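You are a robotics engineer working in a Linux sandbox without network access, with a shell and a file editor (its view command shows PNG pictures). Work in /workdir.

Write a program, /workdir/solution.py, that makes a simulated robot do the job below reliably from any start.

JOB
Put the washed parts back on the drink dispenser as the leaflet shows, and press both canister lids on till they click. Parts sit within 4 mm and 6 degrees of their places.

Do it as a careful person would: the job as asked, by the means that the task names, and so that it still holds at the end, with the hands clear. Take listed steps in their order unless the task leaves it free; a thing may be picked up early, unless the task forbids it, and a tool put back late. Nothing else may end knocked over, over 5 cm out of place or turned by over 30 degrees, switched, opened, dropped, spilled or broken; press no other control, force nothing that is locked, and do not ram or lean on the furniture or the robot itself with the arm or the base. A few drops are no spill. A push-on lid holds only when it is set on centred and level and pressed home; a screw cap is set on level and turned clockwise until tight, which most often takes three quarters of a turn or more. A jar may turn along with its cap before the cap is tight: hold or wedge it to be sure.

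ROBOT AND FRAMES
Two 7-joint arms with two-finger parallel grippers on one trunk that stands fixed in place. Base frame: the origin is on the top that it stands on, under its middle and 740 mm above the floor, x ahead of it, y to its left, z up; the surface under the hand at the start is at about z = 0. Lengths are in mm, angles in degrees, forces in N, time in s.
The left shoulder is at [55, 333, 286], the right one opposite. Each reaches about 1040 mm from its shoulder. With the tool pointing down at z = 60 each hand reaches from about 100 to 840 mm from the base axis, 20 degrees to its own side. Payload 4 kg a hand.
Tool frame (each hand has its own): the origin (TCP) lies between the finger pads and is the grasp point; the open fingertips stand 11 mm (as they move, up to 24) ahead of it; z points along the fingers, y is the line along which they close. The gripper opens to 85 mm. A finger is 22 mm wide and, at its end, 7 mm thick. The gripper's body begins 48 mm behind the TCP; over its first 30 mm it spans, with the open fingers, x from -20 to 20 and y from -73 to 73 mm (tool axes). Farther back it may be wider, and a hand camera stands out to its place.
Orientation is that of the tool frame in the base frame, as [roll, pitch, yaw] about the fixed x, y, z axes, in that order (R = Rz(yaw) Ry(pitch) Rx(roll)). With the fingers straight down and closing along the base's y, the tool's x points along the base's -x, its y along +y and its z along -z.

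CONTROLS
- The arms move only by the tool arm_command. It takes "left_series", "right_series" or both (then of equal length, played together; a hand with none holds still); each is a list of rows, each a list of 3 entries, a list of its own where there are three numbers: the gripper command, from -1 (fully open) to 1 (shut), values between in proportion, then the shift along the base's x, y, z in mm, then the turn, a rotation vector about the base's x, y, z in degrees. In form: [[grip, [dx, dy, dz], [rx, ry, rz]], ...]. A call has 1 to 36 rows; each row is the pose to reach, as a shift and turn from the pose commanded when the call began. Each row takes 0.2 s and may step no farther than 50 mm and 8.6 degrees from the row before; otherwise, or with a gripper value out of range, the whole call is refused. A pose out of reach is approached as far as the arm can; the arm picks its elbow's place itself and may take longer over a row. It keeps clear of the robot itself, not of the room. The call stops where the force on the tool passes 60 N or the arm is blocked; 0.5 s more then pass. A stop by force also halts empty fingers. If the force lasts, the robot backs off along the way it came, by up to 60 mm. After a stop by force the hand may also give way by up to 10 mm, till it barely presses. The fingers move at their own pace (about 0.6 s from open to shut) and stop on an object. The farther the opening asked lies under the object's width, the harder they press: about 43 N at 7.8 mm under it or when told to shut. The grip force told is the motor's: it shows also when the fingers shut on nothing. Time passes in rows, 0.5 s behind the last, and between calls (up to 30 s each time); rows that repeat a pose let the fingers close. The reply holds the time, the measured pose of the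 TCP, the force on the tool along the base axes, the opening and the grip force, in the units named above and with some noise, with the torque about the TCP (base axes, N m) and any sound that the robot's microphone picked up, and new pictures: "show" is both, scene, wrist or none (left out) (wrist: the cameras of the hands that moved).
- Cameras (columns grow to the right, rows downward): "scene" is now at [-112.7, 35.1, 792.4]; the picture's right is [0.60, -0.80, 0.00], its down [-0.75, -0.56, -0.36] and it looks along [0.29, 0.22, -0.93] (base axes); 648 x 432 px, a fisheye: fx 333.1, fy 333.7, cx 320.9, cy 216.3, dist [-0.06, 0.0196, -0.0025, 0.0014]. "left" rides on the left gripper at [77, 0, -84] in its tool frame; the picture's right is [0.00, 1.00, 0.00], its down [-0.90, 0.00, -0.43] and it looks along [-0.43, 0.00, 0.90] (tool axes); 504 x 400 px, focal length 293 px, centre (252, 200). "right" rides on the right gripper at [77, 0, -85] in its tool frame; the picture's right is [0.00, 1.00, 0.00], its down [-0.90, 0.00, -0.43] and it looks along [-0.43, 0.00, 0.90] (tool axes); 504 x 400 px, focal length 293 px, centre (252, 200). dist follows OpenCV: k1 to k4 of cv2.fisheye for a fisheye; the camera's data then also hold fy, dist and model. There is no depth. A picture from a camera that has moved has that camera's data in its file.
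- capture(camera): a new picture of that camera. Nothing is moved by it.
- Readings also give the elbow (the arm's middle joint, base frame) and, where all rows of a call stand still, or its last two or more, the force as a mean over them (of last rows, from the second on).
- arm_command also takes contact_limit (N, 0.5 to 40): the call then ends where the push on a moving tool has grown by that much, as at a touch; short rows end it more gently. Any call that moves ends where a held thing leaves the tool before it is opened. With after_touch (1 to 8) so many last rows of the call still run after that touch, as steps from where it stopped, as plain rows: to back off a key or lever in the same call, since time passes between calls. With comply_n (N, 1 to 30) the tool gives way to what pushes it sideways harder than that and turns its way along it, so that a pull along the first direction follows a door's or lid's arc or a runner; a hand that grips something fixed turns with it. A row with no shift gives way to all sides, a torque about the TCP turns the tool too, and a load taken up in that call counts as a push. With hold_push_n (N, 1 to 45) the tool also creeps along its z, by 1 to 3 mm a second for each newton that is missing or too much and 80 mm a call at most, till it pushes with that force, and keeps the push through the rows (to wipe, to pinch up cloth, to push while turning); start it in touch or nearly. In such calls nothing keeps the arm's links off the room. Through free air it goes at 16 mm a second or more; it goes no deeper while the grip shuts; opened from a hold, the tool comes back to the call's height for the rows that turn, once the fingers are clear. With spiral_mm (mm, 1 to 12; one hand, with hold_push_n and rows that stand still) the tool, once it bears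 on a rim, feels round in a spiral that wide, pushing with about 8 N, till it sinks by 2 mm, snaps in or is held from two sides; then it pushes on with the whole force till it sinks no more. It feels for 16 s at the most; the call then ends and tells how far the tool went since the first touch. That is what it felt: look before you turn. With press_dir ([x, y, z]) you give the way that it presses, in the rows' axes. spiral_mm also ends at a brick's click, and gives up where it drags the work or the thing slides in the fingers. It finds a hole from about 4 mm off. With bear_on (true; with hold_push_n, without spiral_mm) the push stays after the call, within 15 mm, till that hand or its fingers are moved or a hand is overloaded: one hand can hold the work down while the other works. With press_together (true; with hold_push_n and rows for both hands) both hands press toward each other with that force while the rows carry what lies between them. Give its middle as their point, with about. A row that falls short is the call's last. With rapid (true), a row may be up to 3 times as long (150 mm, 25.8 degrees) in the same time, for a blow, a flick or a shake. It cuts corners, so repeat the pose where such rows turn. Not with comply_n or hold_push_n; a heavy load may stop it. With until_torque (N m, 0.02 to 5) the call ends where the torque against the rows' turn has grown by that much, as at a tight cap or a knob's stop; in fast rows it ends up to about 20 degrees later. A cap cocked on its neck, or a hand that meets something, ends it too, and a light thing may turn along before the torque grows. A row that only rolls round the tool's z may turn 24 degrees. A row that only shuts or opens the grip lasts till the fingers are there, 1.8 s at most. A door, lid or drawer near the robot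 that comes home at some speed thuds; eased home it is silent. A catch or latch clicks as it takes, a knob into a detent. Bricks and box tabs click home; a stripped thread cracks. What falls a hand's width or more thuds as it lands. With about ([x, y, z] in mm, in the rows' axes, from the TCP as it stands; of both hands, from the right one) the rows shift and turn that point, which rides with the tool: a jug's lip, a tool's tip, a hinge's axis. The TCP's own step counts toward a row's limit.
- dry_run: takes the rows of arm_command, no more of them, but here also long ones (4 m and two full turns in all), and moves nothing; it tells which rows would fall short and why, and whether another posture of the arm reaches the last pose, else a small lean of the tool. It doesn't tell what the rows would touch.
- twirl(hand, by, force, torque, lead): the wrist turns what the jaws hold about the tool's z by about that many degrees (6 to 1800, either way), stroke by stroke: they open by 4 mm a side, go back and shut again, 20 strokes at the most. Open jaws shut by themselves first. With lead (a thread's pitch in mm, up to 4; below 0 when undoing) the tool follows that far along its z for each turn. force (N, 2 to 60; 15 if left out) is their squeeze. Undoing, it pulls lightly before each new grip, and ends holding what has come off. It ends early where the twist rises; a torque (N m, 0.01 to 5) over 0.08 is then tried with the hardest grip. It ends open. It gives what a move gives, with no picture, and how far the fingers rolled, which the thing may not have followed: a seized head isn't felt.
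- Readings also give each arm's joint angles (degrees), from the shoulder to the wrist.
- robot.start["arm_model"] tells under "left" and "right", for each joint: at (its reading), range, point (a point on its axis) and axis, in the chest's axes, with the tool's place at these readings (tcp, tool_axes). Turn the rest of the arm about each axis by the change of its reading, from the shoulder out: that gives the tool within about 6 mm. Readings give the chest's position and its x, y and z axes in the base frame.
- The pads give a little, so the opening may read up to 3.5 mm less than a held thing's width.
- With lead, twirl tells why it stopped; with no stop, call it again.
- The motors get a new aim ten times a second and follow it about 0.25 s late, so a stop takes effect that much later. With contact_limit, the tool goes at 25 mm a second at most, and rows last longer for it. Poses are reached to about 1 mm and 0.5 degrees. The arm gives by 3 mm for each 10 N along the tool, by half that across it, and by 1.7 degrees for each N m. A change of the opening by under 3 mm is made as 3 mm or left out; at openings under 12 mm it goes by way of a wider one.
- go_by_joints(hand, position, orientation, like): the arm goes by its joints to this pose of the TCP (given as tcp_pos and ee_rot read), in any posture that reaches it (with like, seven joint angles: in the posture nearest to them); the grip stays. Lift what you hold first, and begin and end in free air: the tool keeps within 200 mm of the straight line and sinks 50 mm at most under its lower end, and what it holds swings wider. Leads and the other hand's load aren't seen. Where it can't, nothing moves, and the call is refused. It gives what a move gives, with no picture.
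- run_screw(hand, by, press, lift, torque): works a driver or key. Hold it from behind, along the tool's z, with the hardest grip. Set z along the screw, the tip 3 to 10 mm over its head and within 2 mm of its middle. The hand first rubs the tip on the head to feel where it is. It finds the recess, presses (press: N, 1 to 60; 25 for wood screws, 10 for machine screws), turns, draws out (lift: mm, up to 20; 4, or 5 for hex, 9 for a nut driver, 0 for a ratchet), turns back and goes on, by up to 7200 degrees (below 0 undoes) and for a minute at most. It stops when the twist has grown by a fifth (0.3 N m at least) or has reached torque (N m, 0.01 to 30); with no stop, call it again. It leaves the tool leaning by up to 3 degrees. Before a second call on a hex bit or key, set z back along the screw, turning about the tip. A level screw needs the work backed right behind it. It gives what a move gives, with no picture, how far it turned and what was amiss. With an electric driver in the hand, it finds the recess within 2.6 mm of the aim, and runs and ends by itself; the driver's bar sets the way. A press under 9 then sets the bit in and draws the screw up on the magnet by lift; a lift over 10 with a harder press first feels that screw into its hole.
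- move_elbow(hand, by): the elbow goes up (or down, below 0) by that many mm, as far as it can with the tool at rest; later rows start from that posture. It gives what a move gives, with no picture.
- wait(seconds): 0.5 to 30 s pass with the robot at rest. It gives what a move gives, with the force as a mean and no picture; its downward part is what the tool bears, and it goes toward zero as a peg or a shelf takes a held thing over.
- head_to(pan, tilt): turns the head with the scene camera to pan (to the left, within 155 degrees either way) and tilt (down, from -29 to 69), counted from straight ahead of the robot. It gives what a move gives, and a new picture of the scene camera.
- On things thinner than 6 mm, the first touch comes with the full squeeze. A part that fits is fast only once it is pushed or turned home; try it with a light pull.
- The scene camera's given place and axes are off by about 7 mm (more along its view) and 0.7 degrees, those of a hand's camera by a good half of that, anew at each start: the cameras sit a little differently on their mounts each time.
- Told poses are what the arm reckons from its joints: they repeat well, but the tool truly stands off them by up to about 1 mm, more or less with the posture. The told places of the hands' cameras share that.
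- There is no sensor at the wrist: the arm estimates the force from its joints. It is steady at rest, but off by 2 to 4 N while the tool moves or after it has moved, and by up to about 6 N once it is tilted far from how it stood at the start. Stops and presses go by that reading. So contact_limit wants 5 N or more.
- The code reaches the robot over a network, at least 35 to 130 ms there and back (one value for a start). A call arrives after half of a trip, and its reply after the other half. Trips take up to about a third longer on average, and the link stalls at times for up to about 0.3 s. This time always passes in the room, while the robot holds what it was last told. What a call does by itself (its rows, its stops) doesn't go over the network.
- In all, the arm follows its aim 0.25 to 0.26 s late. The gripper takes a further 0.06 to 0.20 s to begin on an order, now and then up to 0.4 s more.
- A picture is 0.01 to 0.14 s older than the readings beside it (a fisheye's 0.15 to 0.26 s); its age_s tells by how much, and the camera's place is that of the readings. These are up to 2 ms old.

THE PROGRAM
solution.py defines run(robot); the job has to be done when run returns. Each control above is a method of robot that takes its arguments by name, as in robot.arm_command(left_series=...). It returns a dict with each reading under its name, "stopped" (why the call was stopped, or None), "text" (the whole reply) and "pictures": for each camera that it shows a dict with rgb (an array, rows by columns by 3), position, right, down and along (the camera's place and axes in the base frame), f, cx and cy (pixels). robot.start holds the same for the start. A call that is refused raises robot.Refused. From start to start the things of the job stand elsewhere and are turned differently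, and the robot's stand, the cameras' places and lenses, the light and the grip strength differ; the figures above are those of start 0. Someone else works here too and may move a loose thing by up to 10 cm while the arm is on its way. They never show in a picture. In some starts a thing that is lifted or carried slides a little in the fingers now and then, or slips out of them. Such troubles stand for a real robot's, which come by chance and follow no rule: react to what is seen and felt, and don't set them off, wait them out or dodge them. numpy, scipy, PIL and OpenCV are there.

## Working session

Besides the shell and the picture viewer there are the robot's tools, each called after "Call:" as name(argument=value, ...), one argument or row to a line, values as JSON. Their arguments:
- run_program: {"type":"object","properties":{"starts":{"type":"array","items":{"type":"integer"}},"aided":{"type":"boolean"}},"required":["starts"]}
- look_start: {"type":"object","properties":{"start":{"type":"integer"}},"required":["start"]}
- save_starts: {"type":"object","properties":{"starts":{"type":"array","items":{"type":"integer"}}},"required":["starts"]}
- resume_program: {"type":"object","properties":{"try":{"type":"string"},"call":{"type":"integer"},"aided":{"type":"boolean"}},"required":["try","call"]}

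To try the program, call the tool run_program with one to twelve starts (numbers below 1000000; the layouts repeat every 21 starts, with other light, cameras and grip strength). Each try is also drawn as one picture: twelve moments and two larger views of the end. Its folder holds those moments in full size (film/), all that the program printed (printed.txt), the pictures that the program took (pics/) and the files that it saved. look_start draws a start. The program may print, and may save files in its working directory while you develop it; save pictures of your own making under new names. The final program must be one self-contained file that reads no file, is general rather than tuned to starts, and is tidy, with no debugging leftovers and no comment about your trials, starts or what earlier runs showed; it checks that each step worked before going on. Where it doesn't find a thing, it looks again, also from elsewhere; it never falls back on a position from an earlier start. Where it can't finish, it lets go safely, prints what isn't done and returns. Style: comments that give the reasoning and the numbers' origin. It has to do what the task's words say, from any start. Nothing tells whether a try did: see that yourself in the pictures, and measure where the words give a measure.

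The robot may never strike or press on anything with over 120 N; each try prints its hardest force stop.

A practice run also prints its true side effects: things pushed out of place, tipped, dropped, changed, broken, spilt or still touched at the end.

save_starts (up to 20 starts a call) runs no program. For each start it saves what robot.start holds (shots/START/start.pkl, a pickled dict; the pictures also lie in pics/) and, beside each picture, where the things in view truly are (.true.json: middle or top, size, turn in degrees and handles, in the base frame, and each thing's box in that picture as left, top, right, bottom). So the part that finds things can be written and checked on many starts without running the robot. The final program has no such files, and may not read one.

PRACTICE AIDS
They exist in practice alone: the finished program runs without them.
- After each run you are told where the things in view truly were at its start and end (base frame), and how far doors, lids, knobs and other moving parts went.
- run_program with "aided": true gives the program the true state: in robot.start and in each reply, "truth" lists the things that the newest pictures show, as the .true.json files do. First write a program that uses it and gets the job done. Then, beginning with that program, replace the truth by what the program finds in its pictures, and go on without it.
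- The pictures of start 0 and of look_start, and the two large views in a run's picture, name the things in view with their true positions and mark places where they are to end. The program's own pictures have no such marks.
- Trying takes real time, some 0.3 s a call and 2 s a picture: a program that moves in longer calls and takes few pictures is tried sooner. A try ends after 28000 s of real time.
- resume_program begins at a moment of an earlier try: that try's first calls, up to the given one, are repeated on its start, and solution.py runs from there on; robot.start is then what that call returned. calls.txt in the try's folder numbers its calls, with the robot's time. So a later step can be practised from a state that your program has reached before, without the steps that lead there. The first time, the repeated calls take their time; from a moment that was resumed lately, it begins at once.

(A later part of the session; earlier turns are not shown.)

```bash
cd /workdir && cat src/c_arm.py src/e_plan.py
```

```text
# ---------------------------------------------------------------------------------- the robot's body

def row_of_balls(start, end, radius, count):
    centres = np.linspace(start, end, count)
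    return np.c_[centres, np.full(count, radius)]


# The head's post: its foot, the flat bar on that, the leaning rod, and the head itself.
HEAD_POST = np.concatenate([
    row_of_balls((0, 0, 10), (0, 0, 70), 54, 3), row_of_balls((-110, 0, 115), (50, 0, 115), 34, 6),
    row_of_balls((0, 0, 130), (-160, 0, 790), 30, 20), [(-160, 0, 800, 110)]])


class Arm:
    """Closed-form kinematics of one seven-joint arm, with its sizes taken from the robot's own model."""

    def __init__(self, start, side):
        model = start["arm_model"][side]
        points = np.array(model["point"] + [model["tcp"]]) + start["chest position"]
        axes = np.array(model["axis"])
        for i, angle in enumerate(model["at"]):  # turn every joint back to zero: the arm then stands upright
            R = Rotation.from_rotvec(-axes[i] / norm(axes[i]) * angle, degrees=True).as_matrix()
            points[i + 1:] = (points[i + 1:] - points[i]) @ R.T + points[i]
            axes[i + 1:] = axes[i + 1:] @ R.T
        self.sign = np.sign(axes[:, 1] + axes[:, 2])
        self.shoulder = np.array([*points[0, :2], points[1, 2]])
        self.offsets = np.diff(points[[0, 2, 6], 1])
        self.lengths = np.diff(points[[1, 3, 5, 7], 2])
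        self.low, self.high = np.array(model["range"]).T
        self.column = row_of_balls(self.shoulder * [1, 1, 0], self.shoulder, 46, 30)

    def forward(self, q):
        """The tool's pose, and balls that fill the links from the shoulder (first 10) to the wrist."""
        t = np.moveaxis(np.asarray(q) * self.sign, -1, 0)
        upper = rot(2, t[0]) @ rot(1, t[1])
        fore = upper @ rot(2, t[2]) @ rot(1, t[3])
        wrist_joint = fore @ rot(2, t[4])
        R = wrist_joint @ rot(1, t[5]) @ rot(2, t[6] + 180)
        elbow = self.shoulder + upper @ [0, self.offsets[0], self.lengths[0]]
        wrist = elbow + fore @ [0, self.offsets[1], self.lengths[1]]
        centres = [self.shoulder + k * upper[..., 1] for k in (-20, 20)]
        centres += [self.shoulder + k * (elbow - self.shoulder) for k in np.arange(1, 9) / 9]
        centres += [elbow + k * fore[..., 1] for k in (-20, 20)]
        centres += [elbow + k * (wrist - elbow) for k in np.arange(1, 6) / 6]
        centres += [wrist + k * wrist_joint[..., 1] for k in (-14, 14)]
        return pose(R, wrist + R[..., 2] * self.lengths[2]), np.stack(centres, -2)

    LINK_RADII = np.array([45] * 2 + [48] * 2 + [52] * 6 + [50] * 7 + [42] * 2, float)

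    def inverse(self, T, swivel):
        """Joint angles for tool poses, with the third joint (the elbow's swivel) given; NaN out of reach."""
        (a, b), (L1, L2, L3) = self.offsets, self.lengths
        d = T[..., :3, 3] - T[..., :3, 2] * L3 - self.shoulder
        t3 = np.radians(swivel * self.sign[2]) + 0 * d[..., 0]
        c3, s3 = np.cos(t3), np.sin(t3)
        A, B = 2 * L1 * L2, 2 * a * L2 * s3
        C = (d ** 2).sum(-1) - a * a - b * b - L1 * L1 - L2 * L2 - 2 * a * b * c3
        with np.errstate(invalid="ignore"):
            t4 = np.arctan2(B, A) + np.arccos(C / np.hypot(A, B))
            vx, vy = L2 * np.sin(t4) * c3 - b * s3, a + L2 * np.sin(t4) * s3 + b * c3
            out = np.sqrt(d[..., 0] ** 2 + d[..., 1] ** 2 - vy ** 2)
        t1 = np.arctan2(d[..., 1], d[..., 0]) - np.arctan2(vy, out)
        t2 = np.arctan2(out, d[..., 2]) - np.arctan2(vx, L1 + L2 * np.cos(t4))
        t = list(np.degrees([t1, t2, t3, t4]))
        M = np.swapaxes(rot(2, t[0]) @ rot(1, t[1]) @ rot(2, t[2]) @ rot(1, t[3]), -1, -2) @ T[..., :3, :3]
        k = np.where(M[..., 0, 2] >= 0, 1, -1)  # of the wrist's two solutions, the one with less twist
        t += list(np.degrees([np.arctan2(k * M[..., 1, 2], k * M[..., 0, 2]),
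                              k * np.arccos(np.clip(M[..., 2, 2], -1, 1)),
                              np.arctan2(k * M[..., 2, 1], -k * M[..., 2, 0]) - np.pi]))
        return (np.stack(t, -1) * self.sign + 180) % 360 - 180

    def spare(self, q):
        """Degrees left to the nearest joint limit; the arm falls short once its elbow is within 20 of straight."""
        left = np.minimum(q - self.low, self.high - q).min(-1)
        return np.nan_to_num(np.minimum(left, q[..., 3] - 20), nan=-99)


# ---------------------------------------------------------------------------------- planning

# The room round the dispenser, in its frame: the wall on its left, the window behind it, and the
# counter on its right, which belongs to other work and is not examined, so the hands stay above it.
WALL_X, WINDOW_Y, OTHER_WORK_X, OTHER_WORK_Z = -640, 495, 720, 270
SWIVELS = np.array([0, -25, 25, -50, 50, -80, 80])
LEVERS = np.array([12, 12, 8, 9, 5, 5, 2.5])  # mm that a degree of each joint moves the hand, at most
FAR = 40.0  # gaps wider than this need not be known exactly

# Gaps to keep: to things, to the robot itself, and above the counter. Slow straight moves may pass
# closely (the robot's own guard stops at 7 by these balls); joint moves stray, and pass over parts
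# that may have been moved unseen (up to 90 tall).
CLOSE, WIDE, GATE = np.array([2, 7, 3]), np.array([15, 17, 100]), np.array([20, 21, 108])
TIGHT = np.array([-1, 5, 3])  # where nothing else is left: the models are that unsure, and a touch stops the hand

Way = namedtuple("Way", "cost tools joints")  # a straight-line path, from a working pose out to free air
Plan = namedtuple("Plan", "cost hand thing grasp reach take put")  # reach: the empty hand's way to the part


def begun_at(way, tool):
    """The tool poses of a way, moved so that it begins at a slightly different pose."""
    places = np.array(way.tools)[:, :3, 3]
    return pose(tool[:3, :3], places - places[0] + tool[:3, 3])


class Hand:
    """One arm: its kinematics, its latest readings, the opening asked of it, and what it holds."""

    def __init__(self, start, side):
        self.side, self.arm, self.mount = side, Arm(start, side), Mount()
        self.opening, self.load, self.grasp, self.grasped, self.other = OPEN, None, None, 0, None
        self.knocked = False  # whether its load has struck something since it was last measured
        self.read(start)
        self.sight = inv(self.tool) @ told_pose(start["pictures"][side])  # the camera in the tool frame

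    def read(self, reply):
        self.q = np.array(reply[f"{self.side}_joint angles"])
        R = Rotation.from_euler("xyz", reply[f"{self.side}_ee_rot"], degrees=True).as_matrix()
        self.tool = pose(R, reply[f"{self.side}_tcp_pos"])
        self.width = float(np.clip(reply[f"{self.side}_gripper_width"], 0, OPEN))
        self.force = np.array(reply[f"{self.side}_wrist_force"])

    def balls(self, q=None, widths=None):
        """Centres and radii of the links and the hand, for one posture or many."""
        tool, links = self.arm.forward(self.q if q is None else q)
        hand = np.unique(np.concatenate([hand_balls(w) for w in widths or [self.width]]), axis=0)
        return np.concatenate([links, apply(tool, hand[:, :3])], -2), np.r_[Arm.LINK_RADII, hand[:, 3]]

    def body(self):
        return np.r_[self.arm.column, np.c_[self.balls()]]


def sweep(a, b, step):
    """Postures on the straight joint move from a to b, so that the hand moves by `step` mm at most."""
    return np.linspace(a, b, int(np.abs(b - a) @ LEVERS / step) + 2)


def ball_gaps(centres, radii, balls):
    """For each posture, the least gap between its balls and a fixed set."""
    gaps = np.full(centres.shape[:2], FAR)
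    for group in np.array_split(balls, len(balls) // 12 + 1):
        low, high = group[:, :3].min(0), group[:, :3].max(0)
        near = (np.abs(centres - (low + high) / 2) < (high - low) / 2 + group[:, 3].max() + 100).all(-1)
        apart = norm(centres[near][:, None] - group[:, :3], axis=-1) - group[:, 3]
        gaps[near] = np.minimum(gaps[near], apart.min(1) - np.broadcast_to(radii, near.shape)[near])
    return gaps.min(1)


class Room:
    """The things known so far, and the search for postures and paths that keep clear of them."""

    def __init__(self):
        self.things, self.dispenser, self.close = [], None, CLOSE
        self.snags = []  # hands and tool poses that could not be reached, though the models saw no reason
        self.floor = 175  # till the counter has been looked over, paths also clear the 265 mm leaflet

    def distance(self, points, radii, without=None):
        """Gap from each ball to the nearest wall or thing."""
        radii = np.broadcast_to(radii, points.shape[:-1])
        gaps = np.full(radii.shape, FAR)
        if self.dispenser:
            x, y, z = np.moveaxis(apply(inv(self.dispenser.T), points), -1, 0)
            walls = np.minimum(x - WALL_X, WINDOW_Y - y)
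            other_work = corner_distance(np.maximum(OTHER_WORK_X - x, -100 - y), z - OTHER_WORK_Z)
            gaps = np.minimum(gaps, np.minimum(walls, other_work) - radii)
        low = points[..., 2] - radii < 280 + FAR  # nothing on the counter is taller
        points, radii, least = points[low], radii[low], gaps[low]
        for thing in self.things:
            if thing is not without:
                local = apply(inv(thing.T), points)
                near = (np.abs(local - thing.shape.middle) - thing.shape.half).max(1) - radii < least
                if near.any():
                    least[near] = np.minimum(least[near], thing.shape.distance(local[near]) - radii[near])
        gaps[low] = least
        return gaps

    def gaps(self, hand, q, widths, load=None, without=None, whole=False):
        """For each posture: the gaps to things, to the robot itself, and to the counter.

        Of the other arm only the fixed column counts unless `whole`, as it can be moved.
        """
        centres, radii = hand.balls(q, widths)
        upper_arm = centres[:, :10]
        if load is not None:
            carried = apply(hand.arm.forward(q)[0] @ load.T, load.shape.hull)
            centres, radii = np.concatenate([centres, carried], 1), np.r_[radii, np.zeros(carried.shape[1])]
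        things = self.distance(centres[:, 2:], radii[2:], without).min(1)  # the shoulder stays where it is
        other = hand.other.body() if whole else hand.other.arm.column
        robot = np.minimum(ball_gaps(centres, radii, np.r_[HEAD_POST, other]),
                           ball_gaps(centres[:, 17:], radii[17:], hand.arm.column))
        own = norm(centres[:, 17:, None] - upper_arm[:, None, [0, 1, 3, 5]], axis=-1).min(-1) - radii[17:] - 52
        return np.c_[things, np.minimum(robot, own.min(1)), (centres[..., 2] - radii)[:, 10:].min(1) - self.floor]

    def postures(self, hand, tools, widths, without=None):
        """For each tool pose and swivel: the joint angles, and a cost that is infinite where they won't do."""
        q = hand.arm.inverse(tools[..., None, :, :], SWIVELS)
        spare = hand.arm.spare(q)
        cost = np.full(spare.shape, np.inf)
        for k in range(len(SWIVELS)):  # wider swivels only where narrower ones left something to wish for
            todo = (spare[..., k] > 0.5) & (cost.min(-1) > 5 + abs(SWIVELS[k]) / 5)
            if todo.any():
                room = self.gaps(hand, q[..., k, :][todo], widths, None, without) - self.close
                squeeze = np.maximum(10 - room[:, :2], 0).sum(1) + np.maximum(12 - spare[..., k][todo], 0)
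                cost[..., k][todo] = np.where(room.min(1) >= 0, abs(SWIVELS[k]) / 5 + 1.5 * squeeze, np.inf)
        for snagged, T in self.snags:
            alike = (norm(tools[..., :3, 3] - T[:3, 3], axis=-1) < 15) & ((tools * T)[..., :3, :3].sum((-1, -2)) > 2.98)
            cost[alike & (snagged is hand)] += 40
        return q, cost

    def way_out(self, hand, q, widths, load=None, rise=0, without=None):
        """A path of small straight steps from a posture to free air, the first `rise` mm straight up."""
        ring = rot(2, np.arange(0, 360, 30))[..., 0]
        headings = np.r_[[[0, 0, 1]], ring * 0.25 + [0, 0, 0.97], ring * 0.7 + [0, 0, 0.7], ring]
        tools, joints = [hand.arm.forward(q)[0]], [q]
        room = self.gaps(hand, q[None], widths, load, without)[0]
        while (room < GATE).any():
            risen = tools[-1][2, 3] - tools[0][2, 3]
            steep = headings[:13] if risen < 30 else headings  # till the fingers are past what they were round
            steps = headings[:1] * min(12, rise - risen) if risen < rise - 0.1 else steep * 12
            nexts = shifted(tools[-1], steps)
            q = hand.arm.inverse(nexts, joints[0][2])
            ok = (hand.arm.spare(q) > min(2, hand.arm.spare(joints[0]) - 0.1)) & (np.abs(q - joints[-1]).max(1) < 15)
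            if len(tools) > 34 or not ok.any():
                return None
            nexts, q, steps = nexts[ok], q[ok], steps[ok]
            empty, laden = (self.gaps(hand, q, widths, carried, without) for carried in (None, load))
            upward = steps[:, 2] == norm(steps, axis=1)  # a part may slide up along what it sat in
            allowed = (empty >= np.minimum(self.close, room)).all(1) & (upward | (laden >= CLOSE + [4, 0, 0]).all(1))
            worth = np.minimum(laden - GATE, 0) @ [1, 1, 0] * 0.5 * (room[2] > GATE[2] - 30) + steps[:, 2] + upward
            if not allowed.any():
                return None
            best = np.argmax(np.where(allowed, worth, -np.inf))
            tools.append(nexts[best])
            joints.append(q[best])
            room = laden[best]
        return Way(len(tools) / 2, tools, joints)

    def best_way(self, hand, q, cost, widths, load, rise, without=None):
        """The cheapest of a grasp's postures from which there is a way out, or None."""
        for index in np.argsort(cost, axis=None)[:4]:
            index = np.unravel_index(index, cost.shape)
            way = np.isfinite(cost[index]) and self.way_out(hand, q[index], widths, load, rise, without)
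            if way:
                return way._replace(cost=way.cost + cost[index])
        return None

    def way_in(self, hand, way, thing, opening):
        """The empty hand's way to a grasp. A wall of a part that lies on its side is reached from its open end."""
        if thing.T[2, 2] > 0.9 or thing.shape.gap(inv(thing.T) @ way.tools, hand_balls(opening)) > 0:
            return way
        tools = shifted(way.tools[0], np.arange(0, 49, 12)[:, None] * thing.T[:3, 2])
        q = hand.arm.inverse(tools, way.joints[0][2])
        if hand.arm.spare(q).min() < 0.5 or (self.gaps(hand, q, [opening], None, thing) < self.close).any():
            return None
        rest = self.way_out(hand, q[-1], [opening])
        return rest and Way(rest.cost, [*tools[:-1], *rest.tools], [*q[:-1], *rest.joints])

    def waypoints(self, hand, heights, rolls, spacing=21):
        """Postures with the fingers down, all round the arm's column, for some angles of the last joint."""
        grid = itertools.product((270, 390, 520), range(-168, 169, spacing), heights, rolls)
        radius, bearing, z, roll = np.array(list(grid)).T
        tools = shifted(at(z=z, yaw=bearing) @ pose(DOWN, radius[:, None] * [1, 0, 0]), hand.arm.shoulder * [1, 1, 0])
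        q = hand.arm.inverse(tools, 0)
        q[:, 6] = roll
        return q[hand.arm.spare(q) > 0]

    def route(self, hand, goal, whole):
        """Postures that lead to a goal by straight joint moves, or None (a lazily checked road map)."""
        def gaps(q):
            return self.gaps(hand, q, [hand.width], hand.load, whole=whole)

        margins = np.minimum(WIDE, gaps(np.array([hand.q, goal])).min(0) - 1)

        def free(a, b):
            q = sweep(a, b, 30)
            return all((gaps(part) >= margins).all() for part in (q[2::5], q) if len(part))

        if free(hand.q, goal):
            return goal[None]
        nodes = self.waypoints(hand, (240, 340, 440), (hand.q[6], goal[6]))
        nodes = np.r_[[hand.q, goal], nodes[(gaps(nodes) >= GATE).all(1)]]
        lengths = norm((nodes[:, None] - nodes) * LEVERS, axis=-1) + 80
        lengths[0, 1] = lengths[1, 0] = 0  # zero stands for no road
        checked = set()
        for _ in range(400):
            before = dijkstra(lengths, indices=1, return_predecessors=True)[1]
            if before[0] < 0:
                break
            path = [0]
            while path[-1] != 1:
                path.append(before[path[-1]])
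            for a, b in zip(path, path[1:]):
                if (a, b) not in checked and not free(nodes[a], nodes[b]):
                    lengths[a, b] = lengths[b, a] = 0
                    break
                checked.add((a, b))
            else:
                return nodes[path[1:]]
        return None

    def free_places(self, kind, toward):
        """Poses for a part on the open counter, well within an arm's reach; those nearest a point come first."""
        grid = itertools.product(range(-500, 551, 50), range(-250, 251, 50), np.arange(0, 360 / len(kind.turns), 45))
        x, y, yaw = np.array(list(grid)).T
        places = self.dispenser.T @ at(x, y, 0, yaw)
        feet = norm(places[:, None, :3, 3] - [(0, 0, 0), (60, 330, 0), (60, -330, 0)], axis=2).min(1)
        places = places[(self.distance(apply(places, kind.shape.hull), 0).min(1) > 20) & (feet > 190) & (feet < 640)]
        return places[np.argsort(norm(places[:, :3, 3] - toward, axis=1))]

    def way_to(self, hand, goal, rise):
        """The best way for a hand to bring its load to a goal, or None."""
        q, cost = self.postures(hand, goal @ hand.load.kind.turns @ inv(hand.load.T), parting(hand.grasped))
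        cost += np.nan_to_num(np.abs(q[..., 6] - hand.q[6])) / 60
        return self.best_way(hand, q, cost, parting(hand.grasped), hand.load, rise)

    def transfer(self, hand, thing, goal, rise):
        """The best plan by which this hand takes a thing to a goal, or None."""
        kind = thing.kind
        holds = np.array([grasp.tool for grasp in kind.takes])
        ends = [T @ kind.turns @ holds[:, None] for T in (goal, thing.T)]
        q = np.zeros((2, len(holds), len(kind.turns), len(SWIVELS), 7))
        cost = np.full(q.shape[:-1], np.inf)
        from_above = (ends[1][..., 2, 2] < -0.55).any(1)
        for width in {grasp.width for grasp in kind.takes}:
            todo = from_above & [grasp.width == width for grasp in kind.takes]
            for end in (0, 1) if thing.loose else (1, 0):  # the harder end first
                if todo.any():
                    widths = (parting, reaching)[end](width)
                    q[end, todo], cost[end, todo] = self.postures(hand, ends[end][todo], widths, thing)
                    todo &= np.isfinite(cost[end]).any((1, 2))
        cost += np.nan_to_num(np.abs(q[..., 6] - hand.q[6])) / 60  # rather not roll the wrist far
        totals = cost.min((2, 3)).sum(0) + [grasp.cost for grasp in kind.takes]
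        lift = 0 if thing.loose else max(30, kind.stages[0])  # it may have to be taken out of its seat again
        for i in np.argsort(totals)[:10]:
            if np.isfinite(totals[i]):
                grasp = kind.takes[i]
                load = Thing(kind, inv(grasp.tool))
                put = self.best_way(hand, q[0, i], cost[0, i], parting(grasp.width), load, rise, thing)
                take = put and self.best_way(hand, q[1, i], cost[1, i], reaching(grasp.width), load, lift, thing)
                reach = take and self.way_in(hand, take, thing, reaching(grasp.width)[1])
                if reach:
                    return Plan(grasp.cost + put.cost + take.cost, hand, thing, grasp, reach, take, put)
        return None
```

```bash
cd /workdir && cat src/f_body.py src/h_job.py
```

```text
# ---------------------------------------------------------------------------------- moving

class Body:
    """Moves the arms along planned paths, takes pictures, and keeps the hands' readings up to date."""

    def __init__(self, robot):
        self.robot, self.room, self.head = robot, Room(), Mount()
        self.hands = [Hand(robot.start, side) for side in ("left", "right")]
        self.hands[0].other, self.hands[1].other = self.hands[::-1]
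        self.clicks, self.lost = 0, None  # lost: a part that has gone, with the pose that it last had

    def order(self, control, **arguments):
        reply = getattr(self.robot, control)(**arguments)
        for hand in self.hands:
            hand.read(reply)
        self.clicks += bool(re.search(r"heard:.*(snap|click)", reply["text"]))
        for hand in self.hands:
            if hand.load and hand.width < 0.6 * hand.grasped:  # the jaws are shutting, on a thinner spot or on nothing
                hand.read(self.robot.wait(seconds=0.5))
                hand.grasped = hand.width
                if hand.width < 1.2:  # the thinnest wall is 2.5 thick
                    self.lost, hand.load = Thing(hand.load.kind, hand.tool @ hand.load.T), None
                    raise Trouble(f"the {self.lost.kind.name} slipped out")
        return reply

    def view(self, picture, hand=None):
        """A picture of a hand's camera or the head's; all but that hand itself is masked generously."""
        far = np.concatenate([HEAD_POST] + [other.body() for other in self.hands if other is not hand])
        far[:, 3] = 1.1 * far[:, 3] + 3
        if hand is None:
            return View(picture, told_pose(picture), self.head, far)
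        own = hand.body()
        own[own[:, 3] > 40, 3] += 6
        # The camera's told place and the TCP's disagree by a millimetre; the TCP is the one that is steered.
        return View(picture, hand.tool @ hand.sight, hand.mount, np.r_[far, own], [pads(hand.width, hand.tool)])

    def look(self, hand):
        return self.view(self.robot.capture(camera=hand.side)["pictures"][hand.side], hand)

    def rows(self, hand, tools, **options):
        """One call with a row for each tool pose. A stop resets the commanded pose, so rows start from the measured."""
        grip = float(1 - 2 * hand.opening / OPEN)
        series = [[grip, six[:3].tolist(), six[3:].tolist()] for six in (difference(hand.tool, T) for T in tools)]
        return self.order("arm_command", show="none", **{f"{hand.side}_series": series}, **options)

    def glide(self, hand, tools, step=14, **options):
        """Straight moves through tool poses, `step` mm or 5 degrees a row; gives the reason of a stop, or None."""
        poses = []
        for a, b in zip([hand.tool, *tools], tools):
            six = difference(a, b)
            count = int(max(norm(six[:3]) / step, norm(six[3:]) / 5)) + 1
            for part in nudge(six * np.arange(1, count + 1)[:, None] / count):
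                poses.append(pose(part[:3, :3] @ a[:3, :3], a[:3, 3] + part[:3, 3]))
        for first in range(0, len(poses), 36):
            stopped = self.rows(hand, poses[first:first + 36], **options)["stopped"]
            if stopped:
                return stopped
        arrived, rest = near(hand.tool, tools[-1], 4, 3), difference(hand.tool, tools[-1])[:3]
        if norm(rest) > 2:  # something bears the hand: ease off, so that it does not press on
            self.rows(hand, [shifted(hand.tool, -np.clip(rest, -25, 25))])
        return None if arrived else "fell short"

    def grip(self, hand, opening):
        if opening != hand.opening:
            hand.opening = opening
            self.rows(hand, [hand.tool] * 4)

    def back_out(self, hand, tools):
        """Leaves along a way from wherever on it the hand has stopped."""
        nearest = np.argmin(norm(tools[:, :3, 3] - hand.tool[:3, 3], axis=1))
        self.glide(hand, tools[min(nearest + 1, len(tools) - 1):])

    def rise(self, hand):
        """Brings the hand out into free air, if it is not there."""
        if (self.room.gaps(hand, hand.q[None], [hand.width], hand.load) < WIDE).any():
            way = self.room.way_out(hand, hand.q, [hand.width], hand.load)
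            self.glide(hand, way.tools[1:] if way else [shifted(hand.tool, (0, 0, 60))], contact_limit=15)

    def follow(self, hand, path):
        """Joint moves through postures, in pieces short enough for the robot to keep to their line."""
        for goal in path:
            count = int(np.abs(goal - hand.q)[:6].max() / 45) + 1
            for q in np.linspace(hand.q, goal, count + 1)[1:]:
                T = hand.arm.forward(q)[0]
                angles = Rotation.from_matrix(T[:3, :3]).as_euler("xyz", degrees=True)
                try:
                    stopped = self.order("go_by_joints", hand=hand.side, position=T[:3, 3].tolist(),
                                         orientation=angles.tolist(), like=q.tolist())["stopped"]
                except self.robot.Refused:  # close to the other arm, only rows are taken
                    stopped = self.glide(hand, hand.arm.forward(sweep(hand.q, q, 40)[1:])[0], step=45)
                if stopped:
                    raise Trouble(f"the {hand.side} arm was {stopped}")

    def parking(self, hand, inward):
        """Postures in free air, with the shoulder turned toward the other arm by `inward` degrees at most."""
        spots = self.room.waypoints(hand, (240, 340, 440), (hand.q[6], -90, 90), 7)
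        spots = spots[spots[:, 0] < inward]
        return spots[(self.room.gaps(hand, spots, [hand.width], hand.load) >= GATE).all(1)]

    def park(self, hand, spots, worth=0):
        """Goes to a near and worthy one of some postures, past the other arm as it stands; tells whether it did."""
        self.rise(hand)
        for spot in spots[np.argsort(np.abs(spots - hand.q) @ LEVERS - worth)][:8]:
            path = self.room.route(hand, spot, whole=True)
            if path is not None:
                self.follow(hand, path)
                return True
        return False

    def make_way(self, hand, postures):
        """Moves the other arm aside if it stands near any of this arm's postures; tells whether it is clear now."""
        other = hand.other
        centres, radii = hand.balls(postures, [OPEN])
        fine = np.c_[centres.reshape(-1, 3), np.tile(radii, len(postures))]
        coarse = fine[fine[:, 3] > 20] + [0, 0, 0, 20]  # the large balls, grown to cover the small ones
        if hand.load:
            coarse = np.r_[coarse, np.c_[hand.arm.forward(postures)[0][:, :3, 3], np.full(len(postures), 120)]]

        def gaps(q):
            """Its shoulder cannot leave, but it can turn its narrow side; so there half of the gap will do."""
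            centres, radii = other.balls(q)
            return np.minimum(ball_gaps(centres[:, 5:], radii[5:], coarse),
                              2 * ball_gaps(centres[:, :5], radii[:5], fine))

        if gaps(other.q[None])[0] > 25:
            return True
        spots = self.parking(other, 50)  # farther in stands the head's post
        room = gaps(spots)
        enough = min(room.max(initial=0) - 4, 25)
        return gaps(other.q[None])[0] > enough or self.park(other, spots[room > enough], 100 * room[room > enough])

    def travel(self, hand, goal, then=()):
        """Goes to a posture in free air, with the other arm clear of the way there and of the postures `then`."""
        self.rise(hand)
        for _ in range(3):
            path = self.room.route(hand, goal, whole=False)
            if path is not None:
                postures = [sweep(a, b, 90) for a, b in zip([hand.q, *path], path)] + [[q] for q in then[::3]]
                if self.make_way(hand, np.concatenate(postures)):
                    return self.follow(hand, path)
            # It may be this arm that hems the other one in, or it may be too low to turn its wrist.
            if not self.park(hand, self.parking(hand, 5)) and hand.tool[2, 3] < 400:
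                self.glide(hand, [shifted(hand.tool, (0, 0, 90))], contact_limit=15)
        raise Trouble(f"the {hand.side} arm finds no way")


# ---------------------------------------------------------------------------------- the job

TOUCH = 8  # N: a stop at this push is clear of the arm's 2 to 4 N of force error, and harms nothing
PRESSES = (32, 45)  # N: push fits go home under 6 to 30 N; 45 is the most that the arm will hold

# How a part may slide and pivot between the jaws, a little or a lot (tool frame), and sit amiss (its own frame).
TIPS = nudge([(x, 0, z, 0, turn, 0) for x in range(-3, 4) for z in range(-3, 9) for turn in range(-6, 7, 2)])
SWINGS = nudge([(x, 0, z, 0, turn, 0) for x in range(-8, 9, 2) for z in range(-6, 15, 2) for turn in range(-30, 31, 3)])
PERCHES = nudge([(x, y, z, a, b, 0) for x in range(-6, 7, 3) for y in range(-6, 7, 3) for z in range(3, 19, 3)
                 for a in range(-12, 13, 4) for b in range(-12, 13, 4)])
SPINS = at(yaw=np.arange(-44, 45, 2))
SLIDES = at(*np.mgrid[-4:5, -4:5].reshape(2, -1))  # rims are 3 wide, so a fit may catch on the wrong side of one
# Where to try a part that lands on a rim; the tightest seats have 1 mm of play to each side.
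PECKS = [(0, 0), (0, 0), (1.5, 0), (-1.5, 0), (0, 1.5), (0, -1.5), (1.5, 1.5), (-1.5, -1.5), (1.5, -1.5), (-1.5, 1.5)]


class Job:
    """Takes the leaflet's steps one by one."""

    def __init__(self, robot):
        self.body = Body(robot)
        self.room, self.scout = self.body.room, Scout(self.body)

    def plan(self, things, goal, rise=30):
        plans = [self.room.transfer(hand, thing, goal, rise) for thing in things for hand in self.body.hands]
        return min(filter(None, plans), key=lambda plan: plan.cost, default=None)

    def lose(self, thing):
        self.room.things.remove(thing)
        self.body.lost = thing

    def approach(self, hand, thing, way):
        """Goes down to a grasp, looking on the way whether the part still lies there; gives the way as it went."""
        body, kind, planned = self.body, thing.kind, thing.T
        others = [other for other in self.room.things if other is not thing]
        tools, freedom = np.array(way.tools), [1, 1, 0, 0, 0, 1] if thing.loose else [2] * 6
        for leg in (slice(0), slice(None, 1, -1), slice(1, None, -1)):  # at the top, 24 mm short, at the part
            if len(tools[leg]) and body.glide(hand, tools[leg], contact_limit=TOUCH):
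                self.room.snags.append((hand, tools[0]))
                body.back_out(hand, tools)
                raise Trouble(f"the hand did not get down to the {kind.name}")
            view, top = body.look(hand), not len(tools[leg])
            if top and thing.loose:
                there = self.scout.refresh(view, thing) or view.support(thing, others)[1] < 0.3  # or out of view
                thing.T = kind.nearest_turn(thing.T, planned)
                if self.room.gaps(hand, np.array(way.joints), [hand.width], without=thing)[:, 0].min() < 0:
                    raise Trouble(f"something has come to lie close to the {kind.name}")
            else:
                trial = Thing(kind, thing.T)
                fit([(trial, view)], {trial: freedom}, [5, 3, 2, 2, 1.5, 1.5], others)
                there = view.support(trial, others)[0] > 0.6 * kind.least
                print("   below", view.support(trial, others), difference(thing.T, trial.T))
                thing.T = trial.T if there else thing.T
            if not there:
                self.room.snags.append((hand, tools[0]))  # if the view was at fault, another grasp gives another
                if top or not thing.loose:
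                    self.lose(thing)
            if not (there and near(planned, thing.T, 6, 6)):
                body.back_out(hand, tools)
                raise Trouble(f"the {kind.name} is not where it was")
            tools = begun_at(way, thing.T @ inv(planned) @ way.tools[0])
        return tools

    def take(self, plan):
        """Picks the part up and brings it out into free air."""
        body, hand, thing, grasp, way = self.body, plan.hand, plan.thing, plan.grasp, plan.reach
        body.travel(hand, way.joints[-1], way.joints)
        body.grip(hand, reaching(grasp.width)[1])
        tools = self.approach(hand, thing, way)
        body.grip(hand, 0)
        if not max(grasp.width - 4, 0.8) < hand.width < grasp.width + 3:
            body.grip(hand, reaching(grasp.width)[1])
            body.back_out(hand, tools)
            self.room.snags.append((hand, tools[0]))
            self.lose(thing)
            raise Trouble(f"the fingers did not close on the {thing.kind.name}")
        self.room.things.remove(thing)
        # The jaws centre the part and turn it square to them; what else the hand is off by stays.
        off = difference(np.eye(4), inv(hand.tool) @ tools[0]) * [1, 0, 1, 0, 1, 0]
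        hand.load, hand.grasp, hand.grasped = Thing(thing.kind, nudge(off) @ inv(grasp.tool)), grasp, hand.width
        stopped = body.glide(hand, begun_at(plan.take, tools[0])[1:])
        if stopped:
            raise Trouble(f"lifting the {thing.kind.name} {stopped}")

    def measure(self, hand, beneath=()):
        """One picture shows the held part and what it goes on, so that errors of the camera cancel."""
        view, load, tool = self.body.look(hand), hand.load, hand.tool
        part = Thing(load.kind, tool @ load.T)
        things = self.room.things + [part]
        closing = load.T[1, :3] ** 2  # the jaws fix all but sliding between them and pivoting about their line
        held, slid, pivoted = ([*(shift - (shift - 0.5) * closing), *(pivot * closing + 0.05)]
                               for shift, pivot in ((0.5, 0), (1, 0), (2, 2)))
        contact = at(z=fingertip(hand.width) - 5)
        sunk = shifted(part.T, np.arange(2, 13)[:, None] * [0, 0, -1])
        tipped, swung = (tool @ contact @ moves @ inv(hand.grasp.tool @ contact) for moves in (TIPS, SWINGS))
        # A pivot can always be bent to fit a little better, so it needs a clear lead, or a knock to explain it.
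        surprises = [(sunk, slid, 0.03), (tipped, pivoted, 0.11), (swung, pivoted, 0.03 if hand.knocked else 0.16)]
        if part.kind is ROTOR:  # its round stem may roll between the jaws
            surprises.append((part.T @ SPINS, [*held[:5], 3], 0.03))
        locate(view, part, things, held, surprises)
        load.T, hand.knocked = inv(tool) @ part.T, False
        self.register(view, beneath, things)

    def register(self, view, beneath, things):
        """Measures the dispenser, and then what sits on it; each camera places them a little differently."""
        freedom = [1, 1, 0, 0, 0, 0.3]
        for thing in beneath:
            before, whole = thing.T, thing is self.room.dispenser
            locate(view, thing, things, freedom, [(before @ SLIDES, freedom, 0.08 if whole else 0.2)])
            if view.evidence(thing, things) < 50:  # a sliver that shows past the load would only mislead
                thing.T = before
            elif whole:
                for other in things:
                    if other.seat is not None and other is not thing:
                        other.T = thing.T @ inv(before) @ other.T

    def lower(self, hand, way, goal, beneath, stages):
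        """Brings the load down a way, measuring it again at some heights; tells whether it arrived."""
        body, start = self.body, hand.load.T

        def aim(height=0):
            return shifted(hand.load.kind.nearest_turn(goal(), way.tools[0] @ start) @ inv(hand.load.T), (0, 0, height))

        def aligned(height):
            for _ in range(3):
                self.measure(hand, beneath)
                if not near(aim(), way.tools[0], 8, 5):  # the way was not planned for this
                    return False
                if near(hand.tool, aim(height), 0.7, 0.5):
                    break
                body.glide(hand, [aim(height)] * 2, contact_limit=TOUCH)
            return True

        self.measure(hand, beneath)
        if not near(aim(), way.tools[0], 8, 5):
            return False
        path = [T for T in begun_at(way, aim())[::-1] if T[2, 3] > aim(stages[0])[2, 3]]
        for height in stages:
            hand.knocked = bool(body.glide(hand, path + [aim(height)], contact_limit=TOUCH))
            if hand.knocked or not aligned(height):
                return False
            path = []
        # Where the part lands on a rim, it is lifted and tried again a little to each side.
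        for count, (x, y) in enumerate(PECKS):
            aside = goal()[:3, :3] @ (x, y, 0)
            if count:
                body.glide(hand, [shifted(hand.tool, (0, 0, 4)), shifted(aim(hand.tool[2, 3] + 4 - aim()[2, 3]), aside)])
            body.glide(hand, [shifted(aim(-3), aside)], step=3, contact_limit=TOUCH)
            self.measure(hand, beneath)
            print(hand.load.kind.name, "peck", x, y, "short", difference(aim(), hand.tool))
            if not near(aim(), way.tools[0], 8, 5):
                return False
            if hand.tool[2, 3] - aim()[2, 3] < 2.5:
                return True
        return False

    def deliver(self, hand, way, goal, beneath=(), stages=(20,)):
        """Sets the load down at a goal and lets go. If it shifts in the jaws, the way there is planned anew."""
        body, kind = self.body, hand.load.kind
        for _ in range(3):
            body.travel(hand, way.joints[-1], way.joints)
            if self.lower(hand, way, goal, beneath, stages):
                thing, hand.load = Thing(kind, hand.tool @ hand.load.T), None
                self.room.things.append(thing)
                body.grip(hand, parting(hand.grasped)[1])
                body.glide(hand, begun_at(way, hand.tool)[1:])
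                return thing
            self.room.snags.append((hand, way.tools[0]))
            body.back_out(hand, np.array(way.tools))
            way = self.room.way_to(hand, goal(), stages[0])
            if way is None:
                break
        raise Trouble(f"the {kind.name} could not be set down")

    def set_aside(self, hand):
        """Frees a hand by setting its load down on the counter."""
        for place in self.room.free_places(hand.load.kind, hand.tool[:3, 3])[:200]:
            way = self.room.way_to(hand, place, 30)
            if way:
                self.deliver(hand, way, lambda: place).T = place
                return
        raise Trouble(f"there is no place for the {hand.load.kind.name}")

    def relay(self, thing, goal):
        """Moves a part that no single grasp brings to its goal to a place from which one does."""
        kind, found = thing.kind, []
        self.room.things.remove(thing)
        for place in self.room.free_places(kind, (thing.T[:3, 3] + goal[:3, 3]) / 2)[:200]:
            first = self.plan([thing], place)
            second = first and self.plan([Thing(kind, place)], goal, kind.stages[0])
            if second:
                found.append((first.cost + second.cost, first, place))
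                if len(found) == 6:
                    break
        self.room.things.append(thing)
        if not found:
            if self.room.close is TIGHT:  # it may not lie as it seemed to
                self.lose(thing)
            self.room.close = TIGHT
            raise Trouble(f"no grasp takes the {kind.name} to its place")
        _, plan, place = min(found, key=lambda item: item[0])
        self.take(plan)
        self.deliver(plan.hand, plan.put, lambda: place).T = place

    def preview(self, plan, things):
        """Measures what a part will go on with the empty hand, from where it will bring the part."""
        self.body.grip(plan.hand, parting(plan.grasp.width)[1])
        self.body.travel(plan.hand, plan.put.joints[-1])
        self.register(self.body.look(plan.hand), things, self.room.things)

    def fit_in(self, plan, seat, again):
        """Takes a part to its seat, which is measured on what the part rests on."""
        body, hand, kind = self.body, plan.hand, plan.thing.kind
        beneath = [self.room.dispenser]
        beneath += [thing for thing in self.room.things if thing.kind in RESTS_ON.get(kind, ())
                    and thing.seat is not None and abs(thing.seat[0, 3] - seat[0, 3]) < 50]
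        watched = beneath[:-1] if kind is GRID else beneath  # the grid hides the pan

        def goal():
            return beneath[-1].T @ inv(beneath[-1].seat) @ seat

        if (kind is PAN or again) and plan.thing.loose:  # the pan hides the dispenser
            self.preview(plan, beneath)
        self.take(plan)
        clicks = body.clicks
        try:
            thing = self.deliver(hand, plan.put, goal, [] if kind is PAN else watched, kind.stages)
        except Trouble:
            if not body.lost or norm((body.lost.T - goal())[:2, 3]) > 15:
                raise
            print(f"the {kind.name} slipped out over its seat")
            body.rise(hand)
            body.grip(hand, parting(plan.grasp.width)[1])
            thing, body.lost = Thing(kind, goal()), None
            self.room.things.append(thing)
        self.inspect(hand, thing, seat)
        if kind is LID:
            self.press(hand, thing, clicks)
        thing.seat = seat

    def levelled(self, thing, seat):
        """The pose of a part that has sunk to its seat's height where it is, with the axes of the dispenser."""
        return at(*thing.T[:2, 3], seat[2, 3], yaw_of(thing.kind.nearest_turn(thing.T, self.room.dispenser.T)))

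    def seated(self, thing, seat):
        """Whether a part has sunk into a seat; the lowest rim that it can be caught on is 6 high."""
        hull, level = thing.shape.hull, self.levelled(thing, seat)
        raised = (apply(thing.T, hull) - hull)[:, 2].max() - seat[2, 3]
        print("   sits", difference(seat, inv(self.room.dispenser.T) @ level), raised)
        if abs(raised) > 4 or not near(self.room.dispenser.T @ seat, level, 6, 5):
            return False
        thing.T = level
        return True

    def inspect(self, hand, thing, seat):
        """Looks whether a part that was let go is there, and has sunk into its seat."""
        view, kind, things = self.body.look(hand), thing.kind, self.room.things
        thing.T = self.levelled(thing, seat)
        locate(view, thing, things, [2, 2, 0, 0, 0, 2], [(thing.T @ PERCHES, [2] * 6, 0.1)])
        settle(thing, [view], things)
        support, share = view.support(thing, things)
        print("   sits support", support, share)
        if share > 0.3 and not (support > 0.85 * kind.least and view.has_colour(thing, things)):
            self.lose(thing)
            raise Trouble(f"the {kind.name} is not in its place")
        if not self.seated(thing, seat):
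            raise Trouble(f"the {kind.name} does not sit in its place")

    def press(self, hand, lid, clicks):
        """Presses the lid's middle with the shut fingertips, till more than `clicks` clicks have been heard."""
        body, gate, R = self.body, hand.tool, hand.tool[:3, :3]
        body.grip(hand, 0)
        corner = R @ [11 * -np.sign(R[2, 0]) * (abs(R[2, 0]) > 0.1), 0, fingertip(0)]  # the lowest, if it leans
        touch = pose(R, apply(lid.T, np.array([0, 0, 19]))[0] - corner)
        body.glide(hand, [shifted(touch, (0, 0, 15)), shifted(touch, (0, 0, 1))], contact_limit=TOUCH)
        for force in PRESSES:
            body.rows(hand, [hand.tool] * 12, hold_push_n=force, press_dir=[0, 0, -1])
            print("pressed", hand.force, body.clicks - clicks)
            if body.clicks > clicks:
                break
        body.rows(hand, [shifted(hand.tool, (0, 0, z)) for z in (20, 35)])  # the arm gave by up to 14 mm
        body.glide(hand, [gate])
        if body.clicks == clicks:
            raise Trouble("the lid did not click")

    def free_hands(self):
        for hand in self.body.hands:
            self.body.rise(hand)
            if hand.load:
                self.set_aside(hand)

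    def step(self, kind, seat):
        """One step of the leaflet; tells whether it is done. After any trouble, it goes on from what is then known."""
        self.room.close = CLOSE
        for attempt in range(12):
            try:
                self.free_hands()
                if self.body.lost:
                    lost, self.body.lost = self.body.lost, None
                    found = self.scout.recover(lost, seat)
                    if found and found.kind is not LID and self.seated(found, seat):  # it fell right into place
                        found.seat = seat
                        return True
                things = [thing for thing in self.room.things if thing.kind is kind and thing.seat is None]
                if not things:
                    self.scout.survey()
                    if kind in self.scout.missing(self.room.things):
                        print(f"the {kind.name} is not to be seen")
                        return False
                    continue
                things = [thing for thing in things if not thing.loose] or things  # one that lies amiss comes first
                goal = self.room.dispenser.T @ seat
                plan = self.plan(things, goal, kind.stages[0])
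                if plan:
                    self.fit_in(plan, seat, attempt > 0)
                    return True
                self.relay(min(things, key=lambda thing: norm(thing.T[:3, 3] - goal[:3, 3])), goal)
            except (Trouble, self.body.robot.Refused) as trouble:
                print(trouble)
        return False

    def stand_back(self):
        """Ends with both hands empty and away from the dispenser."""
        body = self.body
        with suppress(Trouble, body.robot.Refused):
            self.free_hands()
        for hand in body.hands:
            with suppress(Trouble, body.robot.Refused):
                if hand.load:  # no place was found for it: it is lowered till something bears it
                    body.glide(hand, [shifted(hand.tool, (0, 0, -hand.tool[2, 3]))], contact_limit=TOUCH)
                    hand.load = None
                    body.grip(hand, parting(hand.grasped)[1])
                    body.glide(hand, [shifted(hand.tool, (0, 0, 80))])
                if self.room.dispenser and norm((hand.tool - self.room.dispenser.T)[:2, 3]) < 220:
                    spots = body.parking(hand, 50)
                    apart = norm((hand.arm.forward(spots)[0] - self.room.dispenser.T)[:, :2, 3], axis=1)
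                    body.park(hand, spots[apart > 220])


def run(robot):
    job, steps = Job(robot), list(STEPS)
    try:
        job.scout.find_all()
        while steps and job.step(*steps[0]):
            steps.pop(0)
    except (Trouble, robot.Refused) as trouble:
        print(trouble)
    job.stand_back()
    print("Not done: " + ", ".join(kind.name for kind, _ in steps) if steps else "All parts are in place.")
```

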